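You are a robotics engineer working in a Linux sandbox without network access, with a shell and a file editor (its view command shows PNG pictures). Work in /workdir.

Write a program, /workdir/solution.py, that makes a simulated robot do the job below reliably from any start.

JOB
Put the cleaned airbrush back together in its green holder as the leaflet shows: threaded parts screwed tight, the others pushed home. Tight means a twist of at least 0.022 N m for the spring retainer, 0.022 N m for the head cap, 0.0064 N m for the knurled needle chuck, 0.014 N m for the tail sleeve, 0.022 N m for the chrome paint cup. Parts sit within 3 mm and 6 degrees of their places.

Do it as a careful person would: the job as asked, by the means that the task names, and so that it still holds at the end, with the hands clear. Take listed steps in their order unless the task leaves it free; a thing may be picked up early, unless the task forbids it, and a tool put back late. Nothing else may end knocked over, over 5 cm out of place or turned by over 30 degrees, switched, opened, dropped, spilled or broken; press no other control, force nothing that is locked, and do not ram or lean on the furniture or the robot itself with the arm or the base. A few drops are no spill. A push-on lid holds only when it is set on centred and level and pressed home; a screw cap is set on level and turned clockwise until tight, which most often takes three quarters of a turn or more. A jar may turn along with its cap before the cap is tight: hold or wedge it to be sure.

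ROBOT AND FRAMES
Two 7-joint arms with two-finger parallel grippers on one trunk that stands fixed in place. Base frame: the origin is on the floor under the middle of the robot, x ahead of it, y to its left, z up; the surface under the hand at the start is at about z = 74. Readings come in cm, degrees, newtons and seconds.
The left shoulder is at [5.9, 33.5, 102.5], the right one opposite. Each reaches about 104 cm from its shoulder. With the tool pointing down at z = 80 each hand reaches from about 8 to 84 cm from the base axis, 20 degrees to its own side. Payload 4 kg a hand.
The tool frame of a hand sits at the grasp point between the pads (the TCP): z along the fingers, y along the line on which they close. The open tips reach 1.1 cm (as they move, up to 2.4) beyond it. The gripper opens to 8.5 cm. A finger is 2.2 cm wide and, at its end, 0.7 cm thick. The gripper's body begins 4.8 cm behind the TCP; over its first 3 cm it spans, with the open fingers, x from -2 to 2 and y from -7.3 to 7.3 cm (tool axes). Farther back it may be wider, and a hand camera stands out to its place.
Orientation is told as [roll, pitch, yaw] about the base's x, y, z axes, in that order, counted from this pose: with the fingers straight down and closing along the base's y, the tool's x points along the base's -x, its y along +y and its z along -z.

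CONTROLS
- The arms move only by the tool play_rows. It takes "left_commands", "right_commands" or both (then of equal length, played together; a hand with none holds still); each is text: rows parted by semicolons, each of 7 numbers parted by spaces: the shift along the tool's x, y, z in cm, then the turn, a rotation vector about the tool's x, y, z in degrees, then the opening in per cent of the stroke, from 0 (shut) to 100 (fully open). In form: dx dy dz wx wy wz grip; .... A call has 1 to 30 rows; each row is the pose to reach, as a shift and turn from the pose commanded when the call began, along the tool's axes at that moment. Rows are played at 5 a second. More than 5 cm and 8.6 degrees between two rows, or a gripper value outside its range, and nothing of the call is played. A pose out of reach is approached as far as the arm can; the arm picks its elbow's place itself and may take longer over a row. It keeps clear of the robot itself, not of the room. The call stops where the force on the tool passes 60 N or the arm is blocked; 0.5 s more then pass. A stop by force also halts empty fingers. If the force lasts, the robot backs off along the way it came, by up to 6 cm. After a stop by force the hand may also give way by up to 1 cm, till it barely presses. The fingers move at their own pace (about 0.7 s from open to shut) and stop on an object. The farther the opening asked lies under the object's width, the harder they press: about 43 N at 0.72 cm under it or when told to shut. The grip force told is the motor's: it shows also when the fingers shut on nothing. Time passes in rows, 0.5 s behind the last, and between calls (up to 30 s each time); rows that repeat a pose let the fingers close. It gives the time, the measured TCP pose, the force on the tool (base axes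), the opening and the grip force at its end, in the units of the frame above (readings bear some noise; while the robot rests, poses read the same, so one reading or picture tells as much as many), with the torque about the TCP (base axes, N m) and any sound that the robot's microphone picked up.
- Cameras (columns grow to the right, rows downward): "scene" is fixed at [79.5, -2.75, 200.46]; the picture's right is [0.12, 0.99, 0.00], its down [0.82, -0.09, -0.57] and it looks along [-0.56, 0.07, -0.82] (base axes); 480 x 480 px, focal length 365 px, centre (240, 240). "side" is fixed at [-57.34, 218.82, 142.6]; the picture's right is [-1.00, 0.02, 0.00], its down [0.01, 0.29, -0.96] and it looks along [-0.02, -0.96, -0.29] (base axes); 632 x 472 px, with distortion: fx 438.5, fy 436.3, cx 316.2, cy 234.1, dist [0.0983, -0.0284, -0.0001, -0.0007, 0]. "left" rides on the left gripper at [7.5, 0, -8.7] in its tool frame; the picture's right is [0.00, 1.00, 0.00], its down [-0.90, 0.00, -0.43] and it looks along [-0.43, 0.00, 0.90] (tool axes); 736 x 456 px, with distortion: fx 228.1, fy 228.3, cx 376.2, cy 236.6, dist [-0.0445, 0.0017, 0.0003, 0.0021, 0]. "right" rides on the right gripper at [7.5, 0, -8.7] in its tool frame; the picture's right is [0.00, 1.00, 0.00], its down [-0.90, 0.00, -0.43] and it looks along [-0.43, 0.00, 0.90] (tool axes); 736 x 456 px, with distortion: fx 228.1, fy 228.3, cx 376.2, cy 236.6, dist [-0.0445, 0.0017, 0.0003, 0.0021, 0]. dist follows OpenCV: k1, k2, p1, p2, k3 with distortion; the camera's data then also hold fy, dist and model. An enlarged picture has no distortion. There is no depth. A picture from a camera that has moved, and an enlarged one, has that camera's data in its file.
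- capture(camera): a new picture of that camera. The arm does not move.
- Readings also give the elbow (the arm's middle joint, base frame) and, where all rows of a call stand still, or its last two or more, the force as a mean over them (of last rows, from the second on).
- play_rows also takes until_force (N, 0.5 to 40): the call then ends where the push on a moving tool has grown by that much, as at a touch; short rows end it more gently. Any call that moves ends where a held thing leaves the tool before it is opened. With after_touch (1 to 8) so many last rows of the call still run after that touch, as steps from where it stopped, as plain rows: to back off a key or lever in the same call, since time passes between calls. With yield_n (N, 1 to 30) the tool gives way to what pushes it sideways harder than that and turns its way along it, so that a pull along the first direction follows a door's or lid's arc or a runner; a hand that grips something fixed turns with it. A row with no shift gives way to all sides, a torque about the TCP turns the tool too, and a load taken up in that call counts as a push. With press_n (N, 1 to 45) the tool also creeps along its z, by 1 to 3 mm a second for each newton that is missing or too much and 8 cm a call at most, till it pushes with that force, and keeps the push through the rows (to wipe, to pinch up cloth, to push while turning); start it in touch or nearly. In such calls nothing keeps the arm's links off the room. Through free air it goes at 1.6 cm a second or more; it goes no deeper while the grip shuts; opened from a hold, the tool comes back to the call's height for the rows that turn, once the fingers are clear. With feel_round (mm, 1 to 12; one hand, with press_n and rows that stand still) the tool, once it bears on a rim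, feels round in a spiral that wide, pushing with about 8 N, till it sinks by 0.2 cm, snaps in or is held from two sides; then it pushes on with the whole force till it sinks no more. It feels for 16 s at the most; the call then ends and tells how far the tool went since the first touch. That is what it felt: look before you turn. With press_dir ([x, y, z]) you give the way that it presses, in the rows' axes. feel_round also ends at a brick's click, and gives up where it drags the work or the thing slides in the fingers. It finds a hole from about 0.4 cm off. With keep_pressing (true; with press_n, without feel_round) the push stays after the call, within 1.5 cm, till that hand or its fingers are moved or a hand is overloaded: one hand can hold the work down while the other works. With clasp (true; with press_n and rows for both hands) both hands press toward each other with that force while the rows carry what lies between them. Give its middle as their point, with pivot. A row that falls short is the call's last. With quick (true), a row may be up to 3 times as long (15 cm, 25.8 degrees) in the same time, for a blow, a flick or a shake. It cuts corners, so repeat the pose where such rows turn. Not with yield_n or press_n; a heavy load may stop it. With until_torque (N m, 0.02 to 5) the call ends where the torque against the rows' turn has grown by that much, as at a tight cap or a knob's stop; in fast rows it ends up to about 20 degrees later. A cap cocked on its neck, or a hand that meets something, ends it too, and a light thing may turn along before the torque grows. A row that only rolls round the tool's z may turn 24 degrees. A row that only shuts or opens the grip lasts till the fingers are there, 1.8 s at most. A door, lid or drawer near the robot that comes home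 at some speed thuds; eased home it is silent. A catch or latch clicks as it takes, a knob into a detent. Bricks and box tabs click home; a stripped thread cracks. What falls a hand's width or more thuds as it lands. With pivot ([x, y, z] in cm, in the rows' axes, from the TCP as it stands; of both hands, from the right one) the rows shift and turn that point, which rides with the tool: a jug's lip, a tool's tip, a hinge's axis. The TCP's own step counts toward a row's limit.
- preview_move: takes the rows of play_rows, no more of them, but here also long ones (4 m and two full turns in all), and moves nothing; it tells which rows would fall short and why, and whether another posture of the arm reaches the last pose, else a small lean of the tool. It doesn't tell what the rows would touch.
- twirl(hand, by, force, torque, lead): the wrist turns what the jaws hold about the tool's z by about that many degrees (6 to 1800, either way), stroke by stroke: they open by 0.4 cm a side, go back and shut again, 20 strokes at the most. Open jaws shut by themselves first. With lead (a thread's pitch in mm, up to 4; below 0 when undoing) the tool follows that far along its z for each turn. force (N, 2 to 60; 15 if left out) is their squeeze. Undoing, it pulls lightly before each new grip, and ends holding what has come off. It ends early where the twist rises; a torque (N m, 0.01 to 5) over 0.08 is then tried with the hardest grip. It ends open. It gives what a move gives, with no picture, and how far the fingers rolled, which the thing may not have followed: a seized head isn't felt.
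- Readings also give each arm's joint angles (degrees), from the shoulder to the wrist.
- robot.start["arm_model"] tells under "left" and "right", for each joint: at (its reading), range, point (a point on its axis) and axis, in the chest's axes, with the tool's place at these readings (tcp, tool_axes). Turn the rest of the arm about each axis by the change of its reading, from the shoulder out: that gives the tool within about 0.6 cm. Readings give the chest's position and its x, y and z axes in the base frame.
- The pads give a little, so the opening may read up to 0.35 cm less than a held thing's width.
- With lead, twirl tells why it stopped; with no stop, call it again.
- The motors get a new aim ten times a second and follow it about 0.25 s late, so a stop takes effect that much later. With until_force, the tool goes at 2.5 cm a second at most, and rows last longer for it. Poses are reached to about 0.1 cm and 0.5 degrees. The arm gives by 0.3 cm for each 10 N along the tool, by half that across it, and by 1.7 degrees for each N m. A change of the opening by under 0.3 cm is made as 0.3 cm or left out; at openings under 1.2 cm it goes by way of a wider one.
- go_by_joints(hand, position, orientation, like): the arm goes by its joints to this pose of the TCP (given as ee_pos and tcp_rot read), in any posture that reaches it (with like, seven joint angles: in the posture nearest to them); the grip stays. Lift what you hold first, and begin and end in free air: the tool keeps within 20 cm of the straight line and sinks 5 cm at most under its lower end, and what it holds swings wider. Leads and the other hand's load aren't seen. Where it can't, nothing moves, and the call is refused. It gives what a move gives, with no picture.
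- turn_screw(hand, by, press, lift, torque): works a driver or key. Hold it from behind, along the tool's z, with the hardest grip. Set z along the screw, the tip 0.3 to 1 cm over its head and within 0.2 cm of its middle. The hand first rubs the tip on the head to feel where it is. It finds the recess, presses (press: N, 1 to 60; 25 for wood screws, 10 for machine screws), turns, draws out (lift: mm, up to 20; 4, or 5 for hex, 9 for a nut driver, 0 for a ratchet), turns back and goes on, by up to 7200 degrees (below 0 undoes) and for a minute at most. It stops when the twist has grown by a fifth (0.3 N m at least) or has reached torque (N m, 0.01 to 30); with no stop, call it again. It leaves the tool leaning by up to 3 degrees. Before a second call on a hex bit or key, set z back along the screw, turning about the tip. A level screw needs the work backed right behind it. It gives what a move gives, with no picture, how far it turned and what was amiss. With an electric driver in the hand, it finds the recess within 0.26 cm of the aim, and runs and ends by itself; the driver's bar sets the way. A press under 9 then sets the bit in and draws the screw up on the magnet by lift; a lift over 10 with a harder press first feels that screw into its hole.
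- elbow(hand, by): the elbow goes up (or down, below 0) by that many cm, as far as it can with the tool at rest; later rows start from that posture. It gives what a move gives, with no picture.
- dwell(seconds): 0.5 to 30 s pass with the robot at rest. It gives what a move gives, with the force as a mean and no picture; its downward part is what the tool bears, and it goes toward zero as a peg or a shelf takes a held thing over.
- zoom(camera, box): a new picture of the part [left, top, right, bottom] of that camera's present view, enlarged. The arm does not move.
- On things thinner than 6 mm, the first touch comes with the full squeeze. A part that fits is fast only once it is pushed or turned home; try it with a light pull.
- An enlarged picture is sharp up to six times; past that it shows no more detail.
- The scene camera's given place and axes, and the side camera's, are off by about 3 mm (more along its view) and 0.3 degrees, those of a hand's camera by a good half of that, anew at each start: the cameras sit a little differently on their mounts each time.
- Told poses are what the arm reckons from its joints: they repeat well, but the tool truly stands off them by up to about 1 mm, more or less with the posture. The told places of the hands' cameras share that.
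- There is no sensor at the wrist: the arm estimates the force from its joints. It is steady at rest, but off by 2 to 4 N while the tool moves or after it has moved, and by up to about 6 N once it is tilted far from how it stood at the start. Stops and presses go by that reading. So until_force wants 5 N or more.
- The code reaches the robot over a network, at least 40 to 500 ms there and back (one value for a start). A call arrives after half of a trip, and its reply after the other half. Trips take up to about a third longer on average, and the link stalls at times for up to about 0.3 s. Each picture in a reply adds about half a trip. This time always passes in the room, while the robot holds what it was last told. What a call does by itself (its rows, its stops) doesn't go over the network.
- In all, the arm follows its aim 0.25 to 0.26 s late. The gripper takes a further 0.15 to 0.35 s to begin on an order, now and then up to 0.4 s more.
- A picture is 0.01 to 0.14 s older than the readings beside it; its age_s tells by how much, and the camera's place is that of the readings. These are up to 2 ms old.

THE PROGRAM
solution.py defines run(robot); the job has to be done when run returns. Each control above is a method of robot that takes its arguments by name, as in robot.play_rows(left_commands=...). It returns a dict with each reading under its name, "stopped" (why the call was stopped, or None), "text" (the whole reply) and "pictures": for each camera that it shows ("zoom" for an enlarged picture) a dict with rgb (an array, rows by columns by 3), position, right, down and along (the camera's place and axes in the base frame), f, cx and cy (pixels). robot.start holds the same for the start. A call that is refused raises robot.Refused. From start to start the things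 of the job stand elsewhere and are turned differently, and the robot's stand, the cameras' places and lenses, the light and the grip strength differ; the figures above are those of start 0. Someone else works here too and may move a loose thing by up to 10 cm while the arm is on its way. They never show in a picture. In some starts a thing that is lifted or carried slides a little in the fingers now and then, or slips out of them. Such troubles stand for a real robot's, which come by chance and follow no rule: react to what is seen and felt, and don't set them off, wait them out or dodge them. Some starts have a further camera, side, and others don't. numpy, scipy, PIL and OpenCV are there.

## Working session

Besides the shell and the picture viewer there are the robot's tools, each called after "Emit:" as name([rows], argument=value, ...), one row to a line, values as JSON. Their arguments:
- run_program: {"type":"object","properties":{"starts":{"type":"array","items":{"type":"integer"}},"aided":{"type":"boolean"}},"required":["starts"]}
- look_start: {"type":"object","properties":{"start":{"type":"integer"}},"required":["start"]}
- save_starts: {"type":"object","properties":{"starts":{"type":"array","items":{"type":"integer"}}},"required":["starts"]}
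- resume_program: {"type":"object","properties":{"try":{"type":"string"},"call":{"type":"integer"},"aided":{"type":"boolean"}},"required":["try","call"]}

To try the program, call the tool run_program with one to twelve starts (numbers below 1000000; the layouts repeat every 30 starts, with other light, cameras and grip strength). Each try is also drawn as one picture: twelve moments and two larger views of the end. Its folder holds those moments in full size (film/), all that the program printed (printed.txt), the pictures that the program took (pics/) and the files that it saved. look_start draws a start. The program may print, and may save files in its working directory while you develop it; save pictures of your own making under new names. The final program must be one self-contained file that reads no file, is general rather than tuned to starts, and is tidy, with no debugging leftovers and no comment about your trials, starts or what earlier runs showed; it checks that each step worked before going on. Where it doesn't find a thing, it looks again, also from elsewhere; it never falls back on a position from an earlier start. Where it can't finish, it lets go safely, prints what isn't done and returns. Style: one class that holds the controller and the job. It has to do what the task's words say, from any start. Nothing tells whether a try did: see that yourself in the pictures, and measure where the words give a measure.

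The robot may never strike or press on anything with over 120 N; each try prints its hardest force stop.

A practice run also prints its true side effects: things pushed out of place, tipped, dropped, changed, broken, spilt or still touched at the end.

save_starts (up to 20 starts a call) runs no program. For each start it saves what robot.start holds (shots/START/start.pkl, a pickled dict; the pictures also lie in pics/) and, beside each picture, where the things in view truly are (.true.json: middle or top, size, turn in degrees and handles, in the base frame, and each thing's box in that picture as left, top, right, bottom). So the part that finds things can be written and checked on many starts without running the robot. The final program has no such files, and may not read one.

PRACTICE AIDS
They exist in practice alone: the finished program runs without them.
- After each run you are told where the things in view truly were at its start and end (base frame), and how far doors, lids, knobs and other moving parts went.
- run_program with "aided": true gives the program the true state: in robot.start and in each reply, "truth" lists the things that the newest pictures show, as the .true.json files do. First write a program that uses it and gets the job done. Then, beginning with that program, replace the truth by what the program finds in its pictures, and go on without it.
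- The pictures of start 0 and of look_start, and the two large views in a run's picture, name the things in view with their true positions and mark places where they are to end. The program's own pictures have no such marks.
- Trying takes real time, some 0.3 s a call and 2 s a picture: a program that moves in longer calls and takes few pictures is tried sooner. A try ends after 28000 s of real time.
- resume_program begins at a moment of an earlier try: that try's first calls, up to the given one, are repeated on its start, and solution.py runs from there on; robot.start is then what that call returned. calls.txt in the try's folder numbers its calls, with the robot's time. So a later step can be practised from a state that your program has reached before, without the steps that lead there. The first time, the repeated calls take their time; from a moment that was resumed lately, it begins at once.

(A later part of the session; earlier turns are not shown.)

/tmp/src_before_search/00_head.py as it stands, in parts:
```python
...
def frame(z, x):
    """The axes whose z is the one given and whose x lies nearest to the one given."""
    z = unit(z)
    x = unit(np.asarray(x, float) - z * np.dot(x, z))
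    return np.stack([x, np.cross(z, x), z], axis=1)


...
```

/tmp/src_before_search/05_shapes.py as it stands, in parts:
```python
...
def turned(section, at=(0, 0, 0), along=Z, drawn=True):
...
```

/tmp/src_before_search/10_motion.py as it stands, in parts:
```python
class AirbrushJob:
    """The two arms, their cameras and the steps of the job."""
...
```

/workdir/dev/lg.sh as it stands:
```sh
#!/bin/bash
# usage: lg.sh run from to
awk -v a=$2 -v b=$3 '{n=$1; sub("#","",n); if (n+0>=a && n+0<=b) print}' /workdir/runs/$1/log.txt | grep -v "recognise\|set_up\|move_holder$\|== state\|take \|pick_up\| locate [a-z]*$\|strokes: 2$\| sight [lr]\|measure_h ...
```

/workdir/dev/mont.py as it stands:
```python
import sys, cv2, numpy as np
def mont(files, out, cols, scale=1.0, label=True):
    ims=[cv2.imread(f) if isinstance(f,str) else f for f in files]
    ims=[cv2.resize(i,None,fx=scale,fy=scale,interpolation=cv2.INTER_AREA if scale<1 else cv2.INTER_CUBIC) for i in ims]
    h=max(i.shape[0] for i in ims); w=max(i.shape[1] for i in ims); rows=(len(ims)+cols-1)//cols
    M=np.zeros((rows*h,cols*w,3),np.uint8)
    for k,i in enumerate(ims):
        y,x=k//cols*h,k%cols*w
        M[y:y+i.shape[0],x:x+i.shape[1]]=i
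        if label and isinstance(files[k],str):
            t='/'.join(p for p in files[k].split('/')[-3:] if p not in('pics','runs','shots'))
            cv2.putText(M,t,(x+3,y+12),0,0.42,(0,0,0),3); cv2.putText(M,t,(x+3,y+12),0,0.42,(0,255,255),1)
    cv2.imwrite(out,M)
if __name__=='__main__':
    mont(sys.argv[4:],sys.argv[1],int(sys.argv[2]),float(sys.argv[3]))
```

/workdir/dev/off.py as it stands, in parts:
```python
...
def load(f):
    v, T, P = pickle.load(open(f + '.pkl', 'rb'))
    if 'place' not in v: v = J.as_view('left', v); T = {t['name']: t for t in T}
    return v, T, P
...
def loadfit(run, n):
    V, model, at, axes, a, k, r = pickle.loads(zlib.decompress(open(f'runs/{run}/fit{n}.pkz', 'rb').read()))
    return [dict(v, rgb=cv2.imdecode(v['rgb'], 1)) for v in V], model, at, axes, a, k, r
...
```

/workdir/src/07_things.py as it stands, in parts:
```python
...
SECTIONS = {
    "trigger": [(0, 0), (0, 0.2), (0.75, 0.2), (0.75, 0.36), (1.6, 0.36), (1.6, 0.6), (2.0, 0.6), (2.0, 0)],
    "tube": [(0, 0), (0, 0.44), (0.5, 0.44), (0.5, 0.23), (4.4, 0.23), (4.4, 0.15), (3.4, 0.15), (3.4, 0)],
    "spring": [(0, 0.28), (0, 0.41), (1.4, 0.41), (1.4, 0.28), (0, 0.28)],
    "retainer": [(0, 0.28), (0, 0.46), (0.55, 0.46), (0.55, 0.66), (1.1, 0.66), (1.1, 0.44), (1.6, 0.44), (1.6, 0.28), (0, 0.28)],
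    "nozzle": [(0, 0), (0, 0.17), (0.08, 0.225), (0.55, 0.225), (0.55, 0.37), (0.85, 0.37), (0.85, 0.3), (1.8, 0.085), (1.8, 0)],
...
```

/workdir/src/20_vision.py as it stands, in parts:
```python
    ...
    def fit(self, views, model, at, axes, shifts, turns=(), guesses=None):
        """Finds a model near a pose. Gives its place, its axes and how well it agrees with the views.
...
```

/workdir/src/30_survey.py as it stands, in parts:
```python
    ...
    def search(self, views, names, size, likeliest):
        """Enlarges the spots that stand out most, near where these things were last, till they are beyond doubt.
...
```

```bash
cd /workdir; f() { dev/lg.sh "$@" | grep -v "slide_in\|REFUSED\|enter [lr]\|push_home\|measure_short [lr]\|locate\|agreeing\|measure_held\|fit_part\|recover" | cut -c1-160; }; f 057_start9 755 791; echo; f 057_start9 1040 1096; echo; f 057_start6 745 776; echo;  f 057_start0 1160 1199
```

```text
#760 fit92 sight s0.44 by [0.04 0.14 0.07] [0. 0. 0.] 2.0s
#761 -> in hand [-0.09 -0.06  2.92] [ 0.  0. -1.] [40.69 16.08 81.9 ] t89.8 h85.8 true [40.7, 16.1, 82.0] y-4 t90
#773 -> push 5.7 short 0.52 [40.6  14.58 82.08] dF [-0.6  5.7 -1.3] w 1.15
#776 -> push 8.6 short 0.44 [40.6  14.47 82.11] dF [-1.3  8.7 -0.7] w 1.15
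#776 screw_tight left cap
#776 -> push 8.6 short 0.44 [40.6  14.47 82.11] dF [-1.3  8.7 -0.7] w 1.15
#785 >> fingers rolled: 35.0 | strokes: 2 | stopped: the twist at the wrist rose to the torque asked for
#787 >> fingers rolled: 43.0 | strokes: 2 | stopped: the twist at the wrist rose to the torque asked for
#791 fit97 measure_short s0.25 by [-0.23 -0.29 -0.  ] [0. 0. 0.] 0.1s
#791 TROUBLE the cap isn't on the barrel ['measure_short']
#791  l [40.75, 17.17, 82.13] F [6.3 1.  0.8] w 2.39 0 [-172.9, 90.0, -87.0] [-31.  76. -12. 106. 122. -80.  -4.]
#791  r [40.09, 7.6, 83.82] F [ 1.8 -1.6  0.7] w 1.29 38 [0.0, -0.1, -93.9] [  71.   46.   37.   86.  150.  -58. -120.]

#1040 -> push 8.3 short 9.14 [39.35 -5.41 82.21] dF [-0.3 -8.3 -0.8] w 0.12
#1041 -> push 8.3 short 9.14 [39.34 -5.39 82.21] dF [ 0.2 -8.3 -1. ] w 0.12
#1046 -> push 6.2 short 9.13 [39.4  -5.37 82.16] dF [ 0.6 -6.2 -0.8] w 0.12
#1049 -> push 8.9 short 9.15 [39.42 -5.36 82.1 ] dF [-0.2 -8.9 -0.3] w 0.12
#1050 -> push 8.4 short 9.14 [39.45 -5.33 82.11] dF [ 0.4 -8.4 -0.5] w 0.12
#1052 -> push 9.1 short 9.14 [39.43 -5.3  82.08] dF [-1.2 -9.  -0.3] w 0.12
#1057 -> push 5.6 short 9.11 [39.45 -5.28 82.15] dF [ 0.8 -5.7  0.4] w 0.12
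#1059 -> push 7.6 short 9.10 [39.48 -5.25 82.12] dF [-2.  -7.5  0.1] w 0.12
#1061 -> push 9.1 short 9.09 [39.49 -5.22 82.08] dF [-0.7 -9.1 -0.4] w 0.12
#1062 -> push 8.7 short 9.10 [39.55 -5.22 82.12] dF [-0.1 -8.7 -1.7] w 0.12
#1067 -> push 5.7 short 7.91 [39.67 -4.03 82.29] dF [-0.4 -5.7 -0.6] w 0.12
#1069 -> push 7.9 short 7.88 [39.7  -4.   82.24] dF [-1.4 -7.8 -0.7] w 0.12
#1071 -> push 9.4 short 7.91 [39.74 -3.97 82.23] dF [-0.4 -9.4 -0.3] w 0.12
#1072 -> push 8.2 short 7.92 [39.77 -3.97 82.2 ] dF [ 0.8 -8.2  0.6] w 0.12
#1078 -> push 5.4 short 5.65 [39.79 -1.71 82.37] dF [ 1.1 -5.4 -0.2] w 0.12
#1085 -> push 6.2 short 3.82 [39.98  0.13 82.41] dF [ 3.4 -6.4  2.7] w 0.12
#1085 -> push 6.2 short 3.82 [39.98  0.13 82.41] dF [ 3.4 -6.4  2.7] w 0.12
#1087 grip_again right needle
#1094  l [40.25, 8.24, 83.89] F [ 2.2 -1.7 -1.6] w 1.29 39 [0.0, -0.2, 86.8] [ 70.  39.  51. 109. 142. -51. -86.]
#1094  r [39.5, -3.7, 82.26] F [ 1.  -3.8 -3.7] w 1.47 0 [135.0, 90.0, 41.7] [-15.  78. -14. 120.  94. -74.  16.]

#748 fit94 sight s0.41 by [0.03 0.15 0.12] [0. 0. 0.] 2.0s
#749 -> in hand [-0.04 -0.    2.97] [ 0.  0. -1.] [38.38 23.23 81.88] t90.3 h86.8 true [38.4, 23.1, 81.9] y-3 t90
#763 -> push 6.3 short 0.39 [38.4  21.67 82.11] dF [ 0.6  6.3 -2.3] w 1.17
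#763 screw_tight left cap
#763 -> push 6.3 short 0.39 [38.4  21.67 82.11] dF [ 0.6  6.3 -2.3] w 1.17
#772 >> fingers rolled: 0.0 | strokes: 0 | stopped: the jaws are shut, and hold nothing
#776 fit99 measure_short s0.24 by [-0.09 -0.31 -0.  ] [0. 0. 0.] 0.1s
#776 TROUBLE the cap isn't on the barrel ['measure_short']
#776  l [38.55, 24.38, 82.17] F [-3.1 -1.  -1.1] w 1.48 0 [-53.8, 90.0, 33.1] [-38.  75.  -7. 105. 130. -85.  -4.]
#776  r [37.98, 14.77, 83.81] F [ 0.7 -1.   1.7] w 1.27 39 [0.0, 0.0, -93.2] [  76.   51.   39.   76.  147.  -64. -127.]

#1162 -> [30.44  4.24 78.46] t0.0 h84.2 true [30.5, 4.2, 78.5] y-96 t0
#1166 -> [30.48  4.25 78.46] t0.0 h84.2 true [30.5, 4.2, 78.5] y-96 t0
#1172 -> l [30.55, 4.75, 83.81] F [-1.4 -0.7 -1.2] w 1.29 43 [-0.2, -0.1, 84.0] [  80.   31.   42.  118.  149.  -42. -102.]
#1172 line_up right needle
#1183 fit125 sight s0.43 by [0.03 0.03 0.18] [0. 0. 0.] 1.6s
#1184 -> in hand [ 0.07 -0.05  9.33] [ 0.01  0.   -1.  ] [29.26 -7.62 82.14] t89.3 h264.2 true [29.2, -7.7, 82.1] y-7 t90
#1193 -> push 1.4 short 4.04 [29.75 -3.46 81.99] dF [-2.2 -1.2  1.3] w 0.12
#1193 -> push 1.4 short 4.04 [29.75 -3.46 81.99] dF [-2.2 -1.2  1.3] w 0.12
#1195 grip_again right needle
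#1199  l [30.55, 4.75, 83.81] F [-1.2 -0.4 -1.4] w 1.29 42 [-0.3, -0.1, 84.0] [  80.   31.   42.  118.  149.  -42. -102.]
#1199  r [29.32, -7.45, 82.16] F [ 2.1  0.9 -1.5] w 1.47 0 [-155.3, 90.0, 108.5] [-24.  87.  -9. 136.  97. -72.  41.]
```

```bash
cd /workdir; cat dev/sm.py; cat dev/off.py | head -40; python3 dev/sm.py 057_start9:86 057_start9:92 057_start9:97 057_start6:87 057_start6:94 057_start6:99
```

```text
exec(open('/workdir/dev/off.py').read())
ims = []
for x in sys.argv[1:]:
    run, n = x.split(':')
    V, model, at, axes, a, k, r = loadfit(run + '/../' + run + '/../' + run if 0 else run, n) if 0 else (lambda t: ([dict(v, rgb=cv2.imdecode(v['rgb'], 1)) for v in t[0]], *t[1:]))(pickle.loads(zlib.decompress(open(f'runs/{run}/fit{n}.pkz', 'rb').read())))
    for im in show(V, model, *r[:2]): cv2.putText(im, f'{run[4:]} {n} s{r[2]:.2f}', (4, 14), 0, .5, (0, 255, 255)); ims.append(im)
mont(ims, 'v/a.png', min(4, len(ims)))
import glob, os, sys
os.chdir('/workdir'); sys.path.insert(0, 'dev')
exec(''.join(open(f).read() for f in sorted(glob.glob('src/[0-8]*.py')) + ['dev/consts.py', 'dev/dbg.py']))
from mont import mont
J = Dev(types.SimpleNamespace(start=pickle.load(open('shots/0/start.pkl', 'rb'))))
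def load(f):
    v, T, P = pickle.load(open(f + '.pkl', 'rb'))
    if 'place' not in v: v = J.as_view('left', v); T = {t['name']: t for t in T}
    return v, T, P
def ray(v, px): return unit(v['axes'] @ np.r_[(np.array(px, float) - v['centre']) / v['focal'], 1])
def circles(v, base, axis, prof, scale=2, box=None, col=(0, 0, 255)):
    im = cv2.resize(v['rgb'][:, :, ::-1], None, fx=scale, fy=scale, interpolation=cv2.INTER_CUBIC); A = frame(axis, [0.3, 0.5, 0.81])
    t = np.radians(np.arange(0, 360, 10))
    for h, r in prof:
        for p in J.project(v, np.array(base) + A[:, 2] * h + r * (np.outer(np.cos(t), A[:, 0]) + np.outer(np.sin(t), A[:, 1]))):
            cv2.circle(im, tuple(int(round((x + .5) * scale - .5)) for x in p), 1, col, -1)
    return im if box is None else im[box[1] * scale:box[3] * scale, box[0] * scale:box[2] * scale]
def rect(v, base, axis, h0, h1, r=1.0, ppc=200, grid=0.5):
    """picture laid on the plane through the axis that faces the camera; axis runs to the right"""
    axis = unit(axis); base = np.array(base, float); side = unit(np.cross(axis, v['place'] - base))
    hs = np.arange(h0, h1, 1 / ppc); rs = np.arange(-r, r, 1 / ppc)
    P = base + hs[None, :, None] * axis + rs[:, None, None] * side
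    im = cv2.remap(v['rgb'][:, :, ::-1], J.project(v, P).astype(np.float32), None, cv2.INTER_CUBIC)
    for h in np.arange(np.ceil(h0 / .1) * .1, h1, .1):
        big = abs(h / grid - round(h / grid)) < 1e-3; x = int((h - h0) * ppc)
        cv2.line(im, (x, 0), (x, 14 if big else 6), (0, 255, 255)); cv2.line(im, (x, len(rs)), (x, len(rs) - (14 if big else 6)), (0, 255, 255))
        if big:
            cv2.putText(im, '%.1f' % h, (x - 10, 26), 0, .4, (0, 255, 255))
            for q in np.arange(-np.floor(r / .1) * .1, r, .1): cv2.circle(im, (x, int((q + r) * ppc)), 2 if abs(q / .5 - round(q / .5)) < 1e-3 else 1, (0, 0, 255), -1)
    return im
def overlay(v, model, scale=2, around=None, size=(360, 360), pixels=5):
    im = cv2.resize(v['rgb'][:, :, ::-1], None, fx=scale, fy=scale, interpolation=cv2.INTER_CUBIC)
    pts, ang = J.drawing(v, model + v.get('hiding', []), pixels); sp = (J.project(v, pts) + .5) * scale - .5
    for p in sp: cv2.circle(im, tuple(int(round(x)) for x in p), 1, (0, 0, 255), -1)
    c = (sp.min(0) + sp.max(0)) / 2 if around is None else (J.project(v, around) + .5) * scale
    return cv2.getRectSubPix(im, size, tuple(map(float, c))) if size else im
def tru(T, name): return [t for n, t in T.items() if name in n][0]
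def loadfit(run, n):
    V, model, at, axes, a, k, r = pickle.loads(zlib.decompress(open(f'runs/{run}/fit{n}.pkz', 'rb').read()))
    return [dict(v, rgb=cv2.imdecode(v['rgb'], 1)) for v in V], model, at, axes, a, k, r
```

View /workdir/v/a.png

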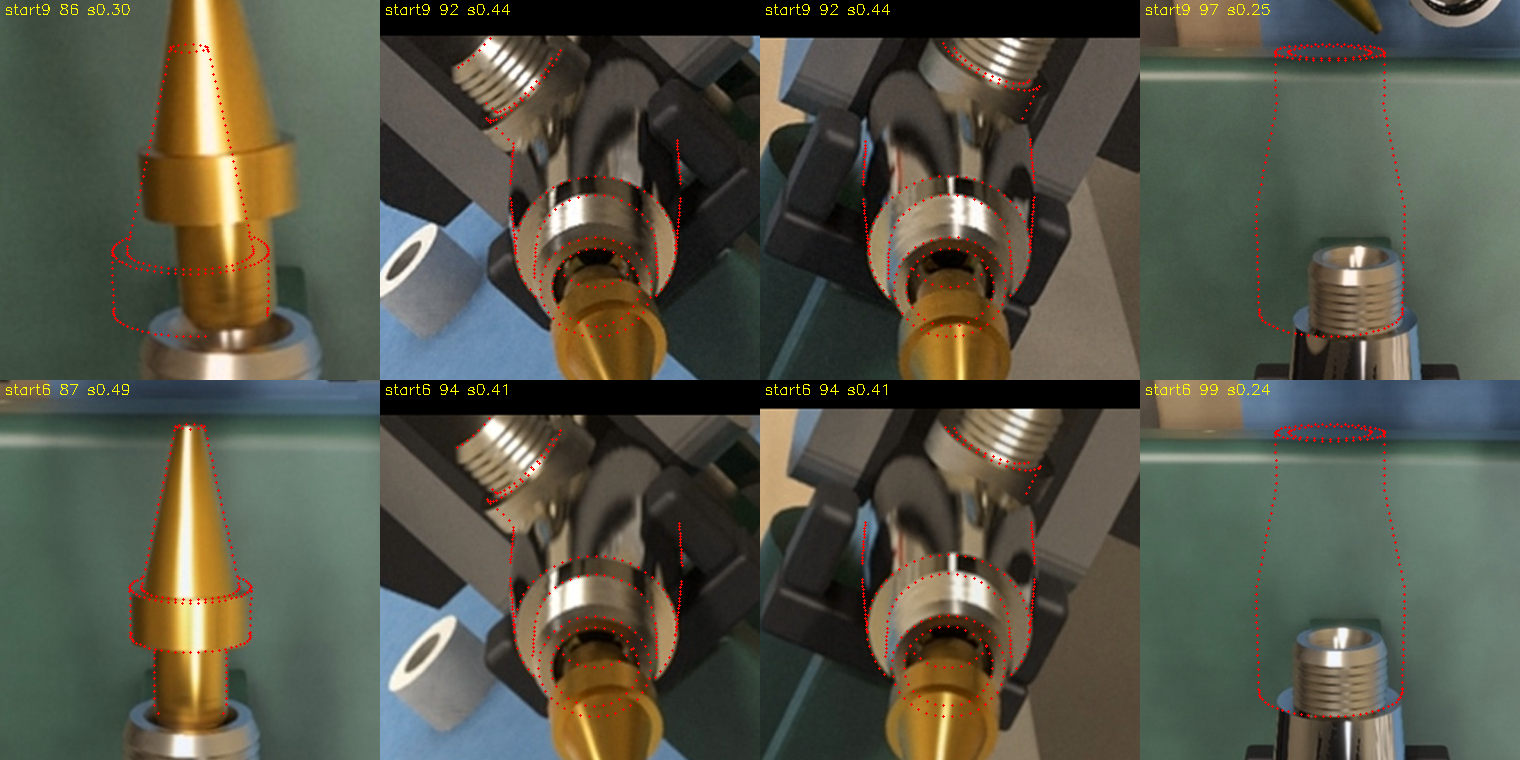

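```bash
cd /workdir; for x in 3:632 8:879 8:1014 15:567; do s=${x%:*}; n=${x#*:}; grep -A2 "#$n TROUBLE" runs/057_start$s/log.txt | sed 's/^ *//' | cut -c1-260; sed -n "$((n-1)),$((n))p" runs/057_start$s/calls.txt | cut -c1-200; done; f() { dev/lg.sh "$@" | grep -v "slide_in\|REFUSED\|enter [lr]\|push_home\|measure_short [lr]\|agreeing\|measure_held" | cut -c1-160; }; f 057_start4 560 800 | grep -v "none at"
```

```text
#632 TROUBLE stopped in row 3 (right hand): the arm was blocked (upper arm on something outside); the commanded pose is now the measured one ['travel', 'travel', 'move', 'play']
#632  l [30.24, 18.02, 83.85] F [ 0.7  1.1 -2.8] w 1.28 46 [-0.3, -0.2, 87.0] [ 79.  29.  64. 134. 138. -40. -71.]
#632  r [30.38, 3.25, 94.44] F [0.  1.  0.1] w 2.55 0 [84.5, 77.7, -1.8] [-26.  77. -52. 137.  78. -38.  39.]
631 1393.0 s play_rows
632 1396.1 s play_rows
#879 TROUBLE stopped in row 2 (right hand): the arm was blocked (upper arm on something outside); the commanded pose is now the measured one ['fit_part', 'move', 'play']
#879  l [30.07, 7.42, 84.02] F [1.4 0.9 1.3] w 1.28 35 [0.0, 0.1, 85.3] [ 85.  32.  54. 122. 142. -44. -91.]
#879  r [28.0, -3.28, 82.29] F [-1.4  2.4  0.5] w 2.52 0 [-147.7, 88.8, 119.2] [-44. 103. -37. 135.  96. -32.  40.]
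878 1973.6 s play_rows
879 1976.2 s play_rows
#1014 TROUBLE stopped in row 7 (right hand): the arm was blocked (upper arm on something outside); the commanded pose is now the measured one ['let_go', 'shift', 'move', 'play']
#1014  l [30.01, 7.33, 84.11] F [0.9 0.5 0.6] w 1.28 36 [-0.1, -0.2, 84.8] [ 86.  32.  54. 122. 142. -44. -92.]
#1014  r [28.05, -2.98, 82.15] F [ 2.1  1.5 -0.4] w 3.12 1 [-126.4, 89.3, 140.1] [-44. 104. -38. 136.  93. -30.  42.]
1013 2333.1 s play_rows
1014 2335.1 s play_rows
#567 TROUBLE stopped in row 3 (right hand): the arm was blocked (upper arm on something outside); the commanded pose is now the measured one ['travel', 'travel', 'move', 'play']
#567  l [35.6, 13.08, 83.87] F [-1.9 -0.3  1.4] w 1.29 46 [0.0, -0.1, 86.1] [ 72.  33.  53. 122. 142. -44. -80.]
#567  r [35.41, 0.07, 93.83] F [0.8 3.6 0.9] w 3.0 0 [74.1, 82.7, -17.0] [-36.  80. -57. 134.  86. -30.  25.]
566 1125.2 s play_rows
567 1126.4 s play_rows
#562 fit91 locate s0.55 by [ 0.12 -0.04 -0.16] [-0.  -0.  -0.9] 5.4s
#562 -> [30.55  2.51 78.48] t0.0 h85.3 true [30.4, 2.5, 78.5] y-95 t0
#566 fit92 locate s0.49 by [-0.03  0.02 -0.  ] [0. 0. 0.] 0.9s
#566 -> [30.52  2.53 78.48] t0.0 h85.3 true [30.4, 2.5, 78.5] y-95 t0
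#568 -> r [30.58, 3.03, 83.86] F [-0.7 -0.4 -0.4] w 1.29 44 [0.1, 0.1, -94.7] [  83.   37.   41.  107.  148.  -48. -121.]
#568 line_up left nozzle
#576 >> stopped in row 4 (left hand): the held thing left the tool; the commanded pose is now the measured one
#576 TROUBLE the nozzle has left the fingers ['approach_seat', 'move', 'play', 'check_hold']
#576  l [31.29, 11.97, 82.02] F [-4.3  2.  -1.9] w 0.0 35 [-21.7, 90.0, 63.5] [-31.  80. -13. 123. 118. -67.  13.]
#576  r [30.58, 3.03, 83.86] F [-0.4  0.4 -0.5] w 1.29 44 [0.1, 0.1, -94.7] [  83.   37.   41.  107.  148.  -48. -121.]
#576 recover
#583 find nozzle
#592 -> nozzle s0.47 [31.3  11.28 75.34] t85.8 h85.4 true [31.2, 11.2, 75.2] y-5 t90
#604 fit_part nozzle
#605 grasp right nozzle
#613 fit93 locate s0.66 by [ 0.04 -0.07 -0.1 ] [-2.8  0.3 -0.5] 2.3s
#613 -> [31.35 11.22 75.2 ] t88.7 h84.9 true [31.2, 11.2, 75.2] y-5 t90
#617 fit94 locate s-0.00 by [0.33 0.27 0.  ] [0. 0. 0.] 0.1s
#617 TROUBLE the nozzle is not where it was ['locate', 'give_up_place']
#617  l [41.98, 33.64, 105.9] F [-0.2 -1.5 -2.6] w 1.48 0 [0.1, 0.0, -0.2] [ 63.  26.  94.  98. 154. -85.  35.]
#617  r [31.24, 9.57, 77.32] F [-0.2 -0.1  2.8] w 1.55 0 [0.0, -0.1, 84.9] [ 80.  48.  34.  97. 145. -46.  55.]
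#617 recover
#619 find nozzle
#625 -> nozzle s0.48 [31.27 11.25 75.34] t87.2 h85.3 true [31.2, 11.2, 75.2] y-5 t90
#627 -> nozzle s0.30 [27.14 -3.36 74.35] t123.0 h121.8 true [31.2, 11.2, 75.2] y-5 t90
#643 -> nozzle s0.50 [31.31 11.24 75.34] t89.0 h85.2 true [31.2, 11.2, 75.2] y-5 t90
#647 -> nozzle s0.32 [27.12 -3.49 74.44] t111.0 h113.7 true [31.2, 11.2, 75.2] y-5 t90
#661 -> nozzle s0.54 [31.27 11.29 75.25] t87.2 h85.4 true [31.2, 11.2, 75.2] y-5 t90
#673 fit_part nozzle
#674 grasp right nozzle
#682 fit95 locate s0.66 by [ 0.08 -0.05 -0.07] [-1.2  0.1 -0.4] 2.8s
#682 -> [31.36 11.24 75.16] t88.5 h85.0 true [31.2, 11.2, 75.2] y-5 t90
#686 fit96 locate s-0.00 by [0.32 0.27 0.  ] [0. 0. 0.] 0.1s
#686 TROUBLE the nozzle is not where it was ['locate', 'give_up_place']
#686  l [42.0, 33.64, 105.94] F [ 0.9  0.  -1.5] w 1.48 0 [0.2, 0.0, -0.2] [ 63.  27.  94.  98. 154. -85.  35.]
#686  r [31.19, 9.63, 77.33] F [-1.8  1.7  3. ] w 1.55 0 [-0.1, -0.2, 85.2] [ 80.  48.  33.  97. 146. -46.  54.]
#686 recover
#688 find nozzle
#694 -> nozzle s0.48 [31.27 11.26 75.34] t88.6 h85.1 true [31.2, 11.2, 75.2] y-5 t90
#712 -> nozzle s0.50 [31.28 11.23 75.34] t88.7 h85.4 true [31.2, 11.2, 75.2] y-5 t90
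#716 -> nozzle s0.35 [27.06 -3.39 74.44] t81.3 h99.5 true [31.2, 11.2, 75.2] y-5 t90
#730 -> nozzle s0.54 [31.26 11.31 75.25] t84.9 h84.8 true [31.2, 11.2, 75.2] y-5 t90
#742 fit_part nozzle
#742 put_elsewhere nozzle
#743 grasp left holder
#751 fit97 locate s0.60 by [-0.08  0.07  0.1 ] [-0.  -0.  -0.3] 5.7s
#751 -> [30.38  2.6  78.58] t0.0 h85.5 true [30.4, 2.5, 78.5] y-95 t0
#755 fit98 locate s0.50 by [-0.02 -0.04  0.  ] [0. 0. 0.] 1.0s
#755 -> [30.37  2.56 78.58] t0.0 h85.5 true [30.4, 2.5, 78.5] y-95 t0
#760 -> l [30.4, 2.88, 81.12] F [-0.6  2.1 -0.6] w 1.85 44 [0.1, -0.1, -94.8] [ 76.  34.  35. 117. 148. -38.  75.]
#760 put_down left 0.26688750983646514
#768 grasp left nozzle
#777 fit99 locate s0.21 by [ 0.48 -0.75 -0.28] [-4.5  0.3 -7.2] 2.7s
#777 TROUBLE the nozzle is not where it was ['locate', 'give_up_place']
#777  l [27.92, -2.94, 79.21] F [-7.   6.4  2.2] w 3.0 2 [-0.2, 25.1, 9.8] [ 62.  47.  28.  99. 136. -65. -19.]
#777  r [42.24, -46.35, 105.9] F [ 0.9 -1.1  1.3] w 1.55 0 [-0.2, 0.0, 0.0] [ 35.  22.  79.  93. 158. -82.  46.]
#777 recover
#779 GAVE UP nozzle
#780 grasp right holder
#788 fit100 locate s0.10 by [0.09 0.33 0.  ] [0.  0.  3.1] 5.9s
#788 TROUBLE the holder is not where it was ['locate', 'give_up_place']
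#788  l [41.99, 33.65, 105.89] F [-0.6 -0.4 -2.3] w 2.96 0 [-0.1, 0.1, 0.3] [ 63.  26.  94.  98. 154. -85.  34.]
#788  r [49.22, -5.96, 88.69] F [-0.8 -1.5 -1.3] w 3.07 0 [0.1, -0.1, 85.9] [ 60.  43.  50.  88. 145. -66.  82.]
#788 recover
#789 find holder
#799 -> holder s0.38 [31.29  1.97 78.54] t0.0 h78.4 true [31.1, 2.7, 78.5] y-102 t0
```

```bash
cd /workdir; sed -n 760,770p runs/057_start4/calls.txt | tr '\n' ';'; cat dev/full.py; python3 dev/full.py 057_start4:98 057_start4:99 057_start4:100; grep -A60 "#789 find holder" runs/057_start4/log.txt | grep -v recognise | head -12 | cut -c1-150
```

```text
760 1714.1 s play_rows;761 1715.2 s play_rows;762 1717.7 s play_rows;763 1720.2 s play_rows;764 1722.9 s play_rows;765 1724.4 s play_rows;766 1727.1 s play_rows;767 1730.7 s play_rows;768 1736.8 s go_by_joints;769 1739.3 s play_rows;770 1741.7 s play_rows;exec(open('/workdir/dev/off.py').read())
ims = []
for x in sys.argv[1:]:
    run, n = x.split(':'); V, model, at, axes, a, k, r = loadfit(run, n)
    for v in V:
        im = v['rgb'][:, :, ::-1].copy()
        for p in J.project(v, J.drawing(v, placed(model, *r[:2]), 12)[0]): cv2.circle(im, tuple(int(round(x)) for x in p), 1, (0, 0, 255), -1)
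        im = cv2.resize(im, (520, int(520 * im.shape[0] / im.shape[1])), interpolation=cv2.INTER_AREA); cv2.putText(im, f'{run[4:]} {n} s{r[2]:.2f}', (4, 14), 0, .5, (0, 255, 255)); ims.append(im)
mont(ims, 'v/a.png', 3)
  #789 find holder
      #795 -> none at [50.73 -8.3  74.9 ] true [31.1, 2.7, 78.5] y-102 t0
      #797 -> none at [50.3  -6.59 74.9 ] true [31.1, 2.7, 78.5] y-102 t0
      #799 -> holder s0.38 [31.29  1.97 78.54] t0.0 h78.4 true [31.1, 2.7, 78.5] y-102 t0
      #801 -> holder s0.43 [31.23  2.54 78.54] t0.0 h78.4 true [31.1, 2.7, 78.5] y-102 t0
      #803 -> holder s0.43 [31.13  2.74 78.54] t0.0 h78.4 true [31.1, 2.7, 78.5] y-102 t0
      #805 -> none at [45.11 13.5  74.9 ] true [31.1, 2.7, 78.5] y-102 t0
      #811 -> none at [50.35 -5.86 74.9 ] true [31.1, 2.7, 78.5] y-102 t0
      #813 -> none at [50.81 -9.05 74.9 ] true [31.1, 2.7, 78.5] y-102 t0
      #815 -> holder s0.46 [31.21  2.47 78.54] t0.0 h78.6 true [31.1, 2.7, 78.5] y-102 t0
      #817 -> holder s0.47 [31.13  2.66 78.54] t0.0 h78.4 true [31.1, 2.7, 78.5] y-102 t0
  #817 == state move_holder real 3567 cpu 286 sim 1850 [10.87, 16.79, 141.01] [14.5, -17.1, 140.5]
```

View /workdir/v/a.png

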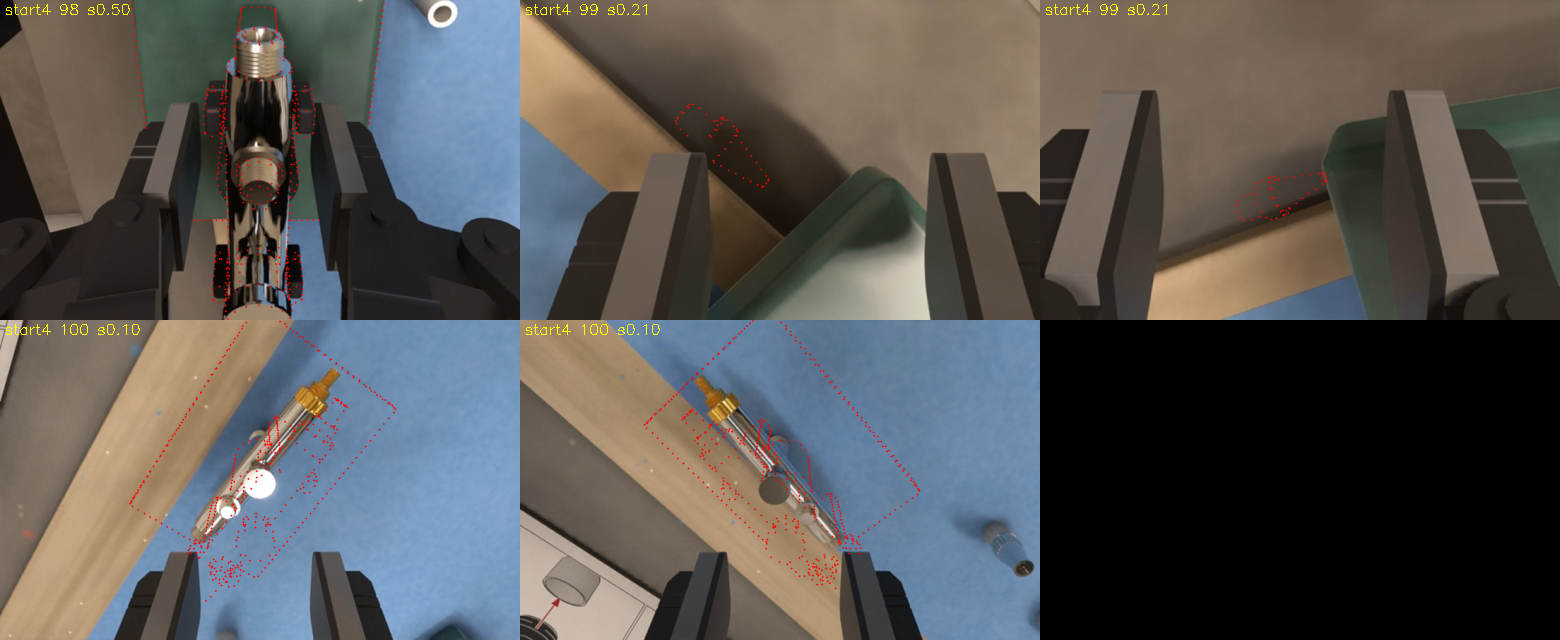

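```bash
cd /workdir; python3 - <<'E'
import re,glob,pickle
import numpy as np
for s in (3,8,15,11,19,6,14,17):
    f=sorted(glob.glob(f'runs/057_start{s}/state_*.pkl'),key=lambda x:int(x.split('_')[-1][:-4]))[3]
    mid=pickle.load(open(f,'rb'))['board'][0]
    out=[];name=''
    for l in open(f'runs/057_start{s}/log.txt'):
        m=re.search(r'fit_part (\w+)$',l.strip())
        if m and 'state' not in l: name=m[1]
        m=re.search(r'state (\w+) .*\[(.*)\] \[(.*)\]',l)
        if m:
            a,b=[np.array(x.split(','),float) for x in m.groups()[1:]]
            for h,e,sd in (('L',a,1),('R',b,-1)):
                d=sd*(e[1]-mid[1])
                if d>55.5: out.append(f'{h} {name[:3]}.{m[1][:4]} {d:.0f}/z{e[2]:.0f}')
    print(s,mid.round(0),'; '.join(out))
E
grep -n "step_aside" -A12 src/30_survey.py | head -30; grep -rn "elbow(" dev/*.py | head -5; grep -l " elbow" runs/*/calls.txt | head
```

```text
3 [42.  8. 75.] L tri.line 56/z116; L tri.ente 56/z116; L tri.push 56/z116; L tri.move 56/z116; L tri.fit_ 56/z116; R noz.move 60/z112; R noz.fit_ 60/z112; L cap.scre 56/z112
8 [42. -1. 75.] L tri.line 57/z115; L tri.ente 57/z115; L tri.push 57/z115; L tri.move 57/z115; L tri.fit_ 57/z115; R ret.move 61/z94; R ret.fit_ 61/z94; L noz.ente 56/z112; L noz.push 57/z111; L noz.move 59/z112; L noz.fit_ 59/z112; L cap.move 62/z112; L cap.fit_ 62/z112; R chu.move 60/z96; R chu.fit_ 60/z96; R tai.move 60/z95; R tai.fit_ 60/z95; L cup.line 56/z116; L cup.ente 56/z116; L cup.scre 56/z116; L cup.fit_ 57/z116; L lid.end 56/z125
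15 [47.  4. 75.] L tri.line 57/z116; L tri.ente 57/z116; L tri.push 57/z116; L tri.grip 57/z116; L tri.push 57/z116; L tri.move 57/z116; L tri.fit_ 57/z116; R ret.move 58/z97; R ret.fit_ 58/z97; R noz.move 61/z110; R noz.fit_ 61/z110; L cap.move 56/z113; L cap.fit_ 56/z113; R chu.move 59/z97; R chu.fit_ 59/z97; R tai.end 56/z93
11 [50. -3. 75.] L noz.push 56/z112; L noz.move 58/z113; L noz.fit_ 58/z113; L cap.move 59/z113; L cap.fit_ 59/z113; R tai.fit_ 57/z107
19 [46.  2. 75.] L tri.line 56/z116; L tri.ente 56/z116; L tri.push 56/z116; L tri.move 56/z116; L tri.fit_ 56/z116; R ret.move 59/z98; R ret.fit_ 59/z98; L noz.move 57/z113; L noz.fit_ 57/z113; L cap.scre 56/z112; L cap.move 58/z113; L cap.fit_ 58/z113; R chu.move 60/z99; R chu.fit_ 60/z99; R tai.fit_ 62/z102
6 [50.  6. 75.] L tri.line 56/z115; L tri.ente 56/z115; L tri.push 56/z115; L tri.move 56/z115; L tri.fit_ 56/z115; R ret.move 57/z101; R ret.fit_ 57/z101; R chu.move 59/z101; R chu.fit_ 59/z101; R tai.fit_ 62/z102
14 [41. -1. 75.] L tri.line 56/z115; L tri.ente 56/z115; L tri.push 56/z115; L tri.move 56/z115; L tri.fit_ 56/z115; R ret.move 60/z94; R ret.fit_ 60/z94; L noz.ente 58/z111; L noz.push 60/z110; L noz.find 59/z124; L cap.ente 56/z112; L cap.scre 57/z111; L cap.move 62/z112; L cap.fit_ 62/z112; R chu.move 62/z93; R chu.fit_ 62/z93
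17 [52.  4. 75.] L tri.line 56/z115; L tri.ente 56/z115; L tri.push 56/z115; L tri.move 56/z115; L tri.fit_ 56/z115
60:    def step_aside(self, hand, aside=40):
61-        place = self.on_board(0, aside * SIDE[hand], 31)
62-        if np.linalg.norm(self.aim[hand][0] - place) > 1:
63-            self.release_barrel(hand)
64-            self.reach(hand, place, TOOL_DOWN)
65-
66-    def overview(self, aside):
67-        """A picture of each half of the board, from which the board's own pose is renewed."""
68-        for hand in sorted(HANDS, key=lambda hand: SIDE[hand] * self.board_place(self.aim[hand][0])[1]):
69:            self.step_aside(hand, aside)
70-        views = [self.look(hand, self.on_board(-5, (aside - 2) * SIDE[hand]), 2.0) for hand in HANDS]
71-        model = FIXTURES + [block(MAT_MIDDLE, MAT_SIZE)]
72-        at, axes, score = self.fit([dict(view, hiding=[]) for view in views], model, *self.board, [2 * X, 2 * Y], [2 * Z])
73-        if score > 0.25:
74-            for name in self.loose:
75-                if self.on_stand(name):
76-                    self.loose[name] = at + axes @ STANDS[name][0], UPRIGHT
77-            self.board = at, axes
78-        if "holder" in self.loose:
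79-            at, axes, score = self.fit(views, self.model("holder"), *self.loose["holder"], [1.5 * X, 1.5 * Y], [8 * Z])
80-            if score > 0.3:
81-                self.loose["holder"] = at, axes
runs/015_start7/calls.txt
runs/052_start7/calls.txt
```

```bash
cd /workdir; python3 dev/sm.py 057_start2:80 057_start2:82; cat src/20_vision.py | sed -n 1,110p
```

```text
    @staticmethod
    def slopes(view, blur):
        picture = cv2.GaussianBlur(np.sqrt(view["rgb"].astype(np.float32) + 30) * 22, (0, 0), blur)
        return [cv2.Sobel(picture, cv2.CV_32F, *order, scale=1 / 8) for order in ((1, 0), (0, 1))]

    def edge_map(self, view, blur):
        """How clear an edge is at each pixel, and which way it runs (as a doubled angle)."""
        if blur not in view["edges"]:
            gx, gy = self.slopes(view, blur)
            xx, xy, yy = (gx * gx).sum(axis=2), (gx * gy).sum(axis=2), (gy * gy).sum(axis=2)
            energy = xx + yy
            floor = 6 * np.quantile(energy[::4, ::4], 0.3) + 0.5 / blur ** 2
            scale = 0.5 * energy + cv2.GaussianBlur(energy, (0, 0), 1.5 * blur) * 0.8 + floor
            edges = np.dstack([(xx - yy) / scale, 2 * xy / scale])
            for line, width in view.get("known lines", []):
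                along = line[-1] - line[0]
                angle = 2 * np.arctan2(along[0], -along[1])
                strip = cv2.polylines(np.zeros(scale.shape, np.uint8), [np.round(line).astype(np.int32)], False, 1, int(4 * blur + width))
                edges[(strip > 0) & (edges @ [np.cos(angle), np.sin(angle)] > 0.9 * np.linalg.norm(edges, axis=2))] = 0
            if "covered" in view:
                edges[view["covered"]] = 0
            view["edges"][blur] = edges
        return view["edges"][blur]

    def coils_filled(self, view, at, axes, any_way):
        """A view of the spring's side, with the gaps between its coils filled so that it has an outline."""
        if not 50 < angle_between(view["place"] - at, axes[:, 2]) < 130:
            return view
        pitch = self.project(view, at + COIL_PITCH * axes[:, 2]) - self.project(view, at)
        ways = np.eye(2) if any_way else [unit(pitch)]
        half = int(np.linalg.norm(pitch) / 2) + 1
        places = np.stack(np.meshgrid(*[np.arange(-half, half + 1)] * 2), axis=-1)
        brush = (np.linalg.norm(places, axis=-1) <= half) & (any_way | (np.abs(places @ [ways[0][1], -ways[0][0]]) < 0.8))
        picture = cv2.GaussianBlur(view["rgb"].astype(np.float32), (0, 0), 1.2)
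        slopes = np.stack([cv2.Sobel(picture, -1, *order) for order in ((1, 0), (0, 1))], axis=-1) @ np.transpose(ways)
        solid = np.minimum(2 * np.linalg.norm(slopes, axis=(2, 3)), 255).astype(np.uint8)
        for step in (cv2.MORPH_CLOSE, cv2.MORPH_OPEN):
            solid = cv2.morphologyEx(solid, step, brush.astype(np.uint8))
        return dict(view, rgb=np.dstack([solid] * 3), edges={})

    def drawing(self, view, model, pixels):
        """The model's edges that a view should show: points, and their doubled angles in the picture.

        The view may name things that hide the model, and the part of it that counts.
        """
        middle = np.mean([piece["at"] for piece in model if piece["drawn"]], axis=0)
        spacing = pixels * np.linalg.norm(middle - view["place"]) / view["focal"][0]
        points, ways = visible_edges(model + view["hiding"], view["place"], spacing)
        spots = self.project(view, points)
        runs = self.project(view, points + 0.01 * ways) - spots
        lengths = np.linalg.norm(runs, axis=1)
        within = np.all((spots > 0) & (spots < view["rgb"].shape[1::-1]), axis=1) & (lengths > 1e-6)
        if "near" in view:
            within &= np.linalg.norm(points - view["near"][0], axis=1) < view["near"][1]
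        angles = 2 * np.arctan2(runs[within, 0], -runs[within, 1])
        spots, lengths = spots[within], lengths[within] * spacing / 0.01
        crowding = np.exp(-spatial.distance.cdist(spots, spots, "sqeuclidean") / pixels ** 2) @ lengths
        weights = lengths / np.maximum(crowding, 1.77 * pixels)
        return points[within], np.c_[np.cos(angles), np.sin(angles)] * weights[:, None] / max(weights.sum(), 1e-6)

    def agreement(self, view, spots, angles, blur):
        """How well the picture's edges agree with drawn ones: near 1 at best, about 0 by chance."""
        if not len(angles):
            return np.zeros(spots.shape[:-2])
        flat = spots.reshape(-1, len(angles), 2).astype(np.float32)
        found = np.concatenate([cv2.remap(self.edge_map(view, blur), flat[k:k + 20000], None, cv2.INTER_LINEAR)
                                for k in range(0, len(flat), 20000)])
        return (found.reshape(len(flat), -1) @ angles.ravel().astype(np.float32)).reshape(spots.shape[:-2])

    def sweep(self, views, model, at, shifts, blur):
        """The model's agreement with the views at each of these small shifts from where it stands."""
        total = np.zeros(len(shifts))
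        for view in views:
            points, angles = self.drawing(view, model, 3 * blur)
            moves = (self.project(view, at + shifts) - self.project(view, at)) / blur
            low = np.floor(moves.min(axis=0))
            grid = np.stack(np.meshgrid(*(np.arange(a, b + 2) for a, b in zip(low, moves.max(axis=0)))), axis=-1)
            spots = self.project(view, points).astype(np.float32) + (grid[:, :, None] * blur).astype(np.float32)
            total += ndimage.map_coordinates(self.agreement(view, spots, angles, blur), (moves - low).T[::-1], order=1)
        return total / len(views)

    def fit(self, views, model, at, axes, shifts, turns=(), guesses=None):
        """Finds a model near a pose. Gives its place, its axes and how well it agrees with the views.

        shifts are the ways in which it may stand off, each as long as it may be off; turns are
        rotation vectors about its middle, likewise. Guessed poses take the place of the turns' steps.
        """
        shifts, turns = np.reshape(shifts, (-1, 3)), np.reshape(turns, (-1, 3))
        if model is PARTS["spring"]:
            views = [self.coils_filled(view, at, axes, any_way=bool(guesses)) for view in views]
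        outside = skin([piece for piece in model if piece["drawn"]], 0.1)
        middle = (outside.min(axis=0) + outside.max(axis=0)) / 2
        model, size = placed(model, -middle), np.linalg.norm(outside - middle, axis=1).max()
        pixel = min(np.linalg.norm(at - view["place"]) / view["focal"][0] for view in views)
        spans = np.r_[np.linalg.norm(shifts, axis=1), np.radians(np.linalg.norm(turns, axis=1)) * size] / pixel
        for blur in (2.0, 3.0, 4.5, 7.0, 10.0):
            counts = np.ceil(spans / blur / np.r_[[1.2] * len(shifts), [3.0] * len(turns)])
            steps = 2 * counts + 1
            if np.prod(steps[:len(shifts)]) < 60000 and (blur * pixel > 0.14 if guesses else np.prod(steps[len(shifts):]) < 60):
                break
        offsets, options = lattice(shifts, counts[:len(shifts)]), []
        poses = [(place + turned_axes @ middle, turned_axes) for place, turned_axes in guesses or []]
        for place, tried in poses or [(at + axes @ middle, spun(step) @ axes) for step in lattice(turns, counts[len(shifts):])]:
            scores = self.sweep(views, placed(model, place, tried), place, offsets, blur)
            options.append((place + offsets[scores.argmax()], tried, scores.max()))
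        moves = np.r_[np.c_[shifts, 0 * shifts], np.c_[0 * turns, turns]] / spans[:, None]
        options = sorted(options, key=lambda option: -option[2])[:3]
        at, axes, _ = max((self.polish(views, model, *option[:2], moves, blur) for option in options), key=lambda option: option[2])
        if len(views) > 1:
```

View /workdir/v/a.png

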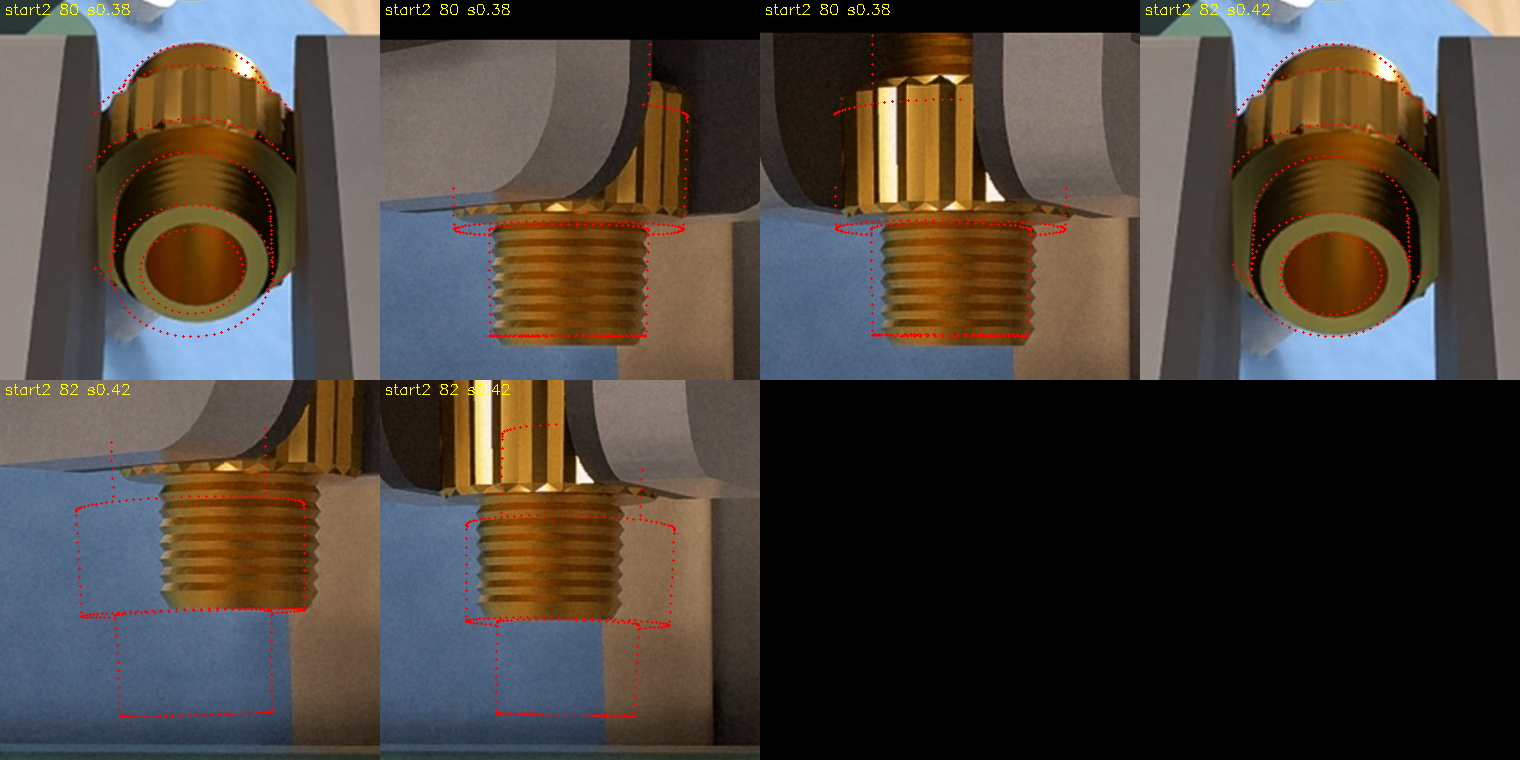

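```bash
cd /workdir; grep -h '"name": "spring ret\|retainer' -A8 shots/0/pics/*scene.true.json | tr -d '\n ' | cut -c1-300; echo; cat > dev/t_sect.py <<'E'
exec(open('/workdir/dev/off.py').read())
import re
def samples(name, starts):
    out = []
    for s in starts:
        cur = None
        for l in open(f'runs/057_start{s}/log.txt'):
            m = re.search(r'line_up \w+ (\w+)$', l.strip())
            if m: cur = m[1]
            m = re.search(r'fit(\d+) measure_held', l)
            if m and cur == name: out.append(loadfit(f'057_start{s}', m[1])); break
    return out
def value(S, sec, each=False):
    v = []
    for V, model, at, axes, a, k, r in S:
        v.append(AirbrushJob.fit(J, V, [turned(sec)], r[0], frame(-Z, X), np.eye(3) * 0.14))
    return v if each else np.mean([x[2] for x in v])
def sec(p):
    r0, h1, r1, h2, r2, h3, ri = p
    return [(0, ri), (0, r0), (h1, r0), (h1, r1), (h2, r1), (h2, r2), (h3, r2), (h3, ri), (0, ri)]
S = samples('retainer', (2, 3, 6, 9, 11, 15))
print('old', value(S, SECTIONS['retainer']))
p = np.array([0.43, 0.65, 0.64, 1.22, 0.43, 1.7, 0.28]); best = value(S, sec(p)); print(best)
for step in (0.03, 0.015):
    for k in range(7):
        for sg in (1, -1):
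            q = p.copy(); q[k] += sg * step; v = value(S, sec(q))
            if v > best: p, best = q, v; break
    print(p, best, flush=True)
print([(x[0].round(2), round(x[2], 2)) for x in value(S, sec(p), True)], [s[-1][0].round(2) for s in S])
E
time python3 dev/t_sect.py
```

```text
{"time_s":0.0,"things":[{"name":"airbrushholder","centre":[44.7,-6.0,78.5],"size":[11.0,7.6,7.3],"yaw":-172.0,"tilt":0,"foot_top_z":[74.9,82.2],"box":[204,348,233,386]},{"name":"bareairbrushbarrel","centre":[32.7,-6.8,75.5],"size":[4.1,1.3,7.0],"yaw":0.0,"tilt":89,"foot_top_z":[74.7,76.3],"box":[203

old 0.39481815803697606
0.5156884909392017
[0.43 0.65 0.61 1.25 0.4  1.67 0.28] 0.5521902914139837
[0.41 0.64 0.61 1.25 0.39 1.66 0.28] 0.574356673145708
[(array([0.09, 0.  , 3.23]), np.float64(0.56)), (array([-0.  ,  0.02,  3.17]), np.float64(0.55)), (array([ 0.05, -0.09,  3.36]), np.float64(0.57)), (array([-0.03,  0.07,  3.27]), np.float64(0.59)), (array([0.06, 0.01, 3.25]), np.float64(0.58)), (array([-0.05,  0.16,  3.25]), np.float64(0.59))] [array([0.06, 0.01, 3.18]), array([0.01, 0.04, 3.06]), array([ 0.06, -0.05,  3.25]), array([-0.08,  0.07,  3.27]), array([0.03, 0.02, 3.24]), array([-0.07,  0.18,  3.17])]
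real	1m41.509s
user	1m41.609s
sys	0m0.144s
```

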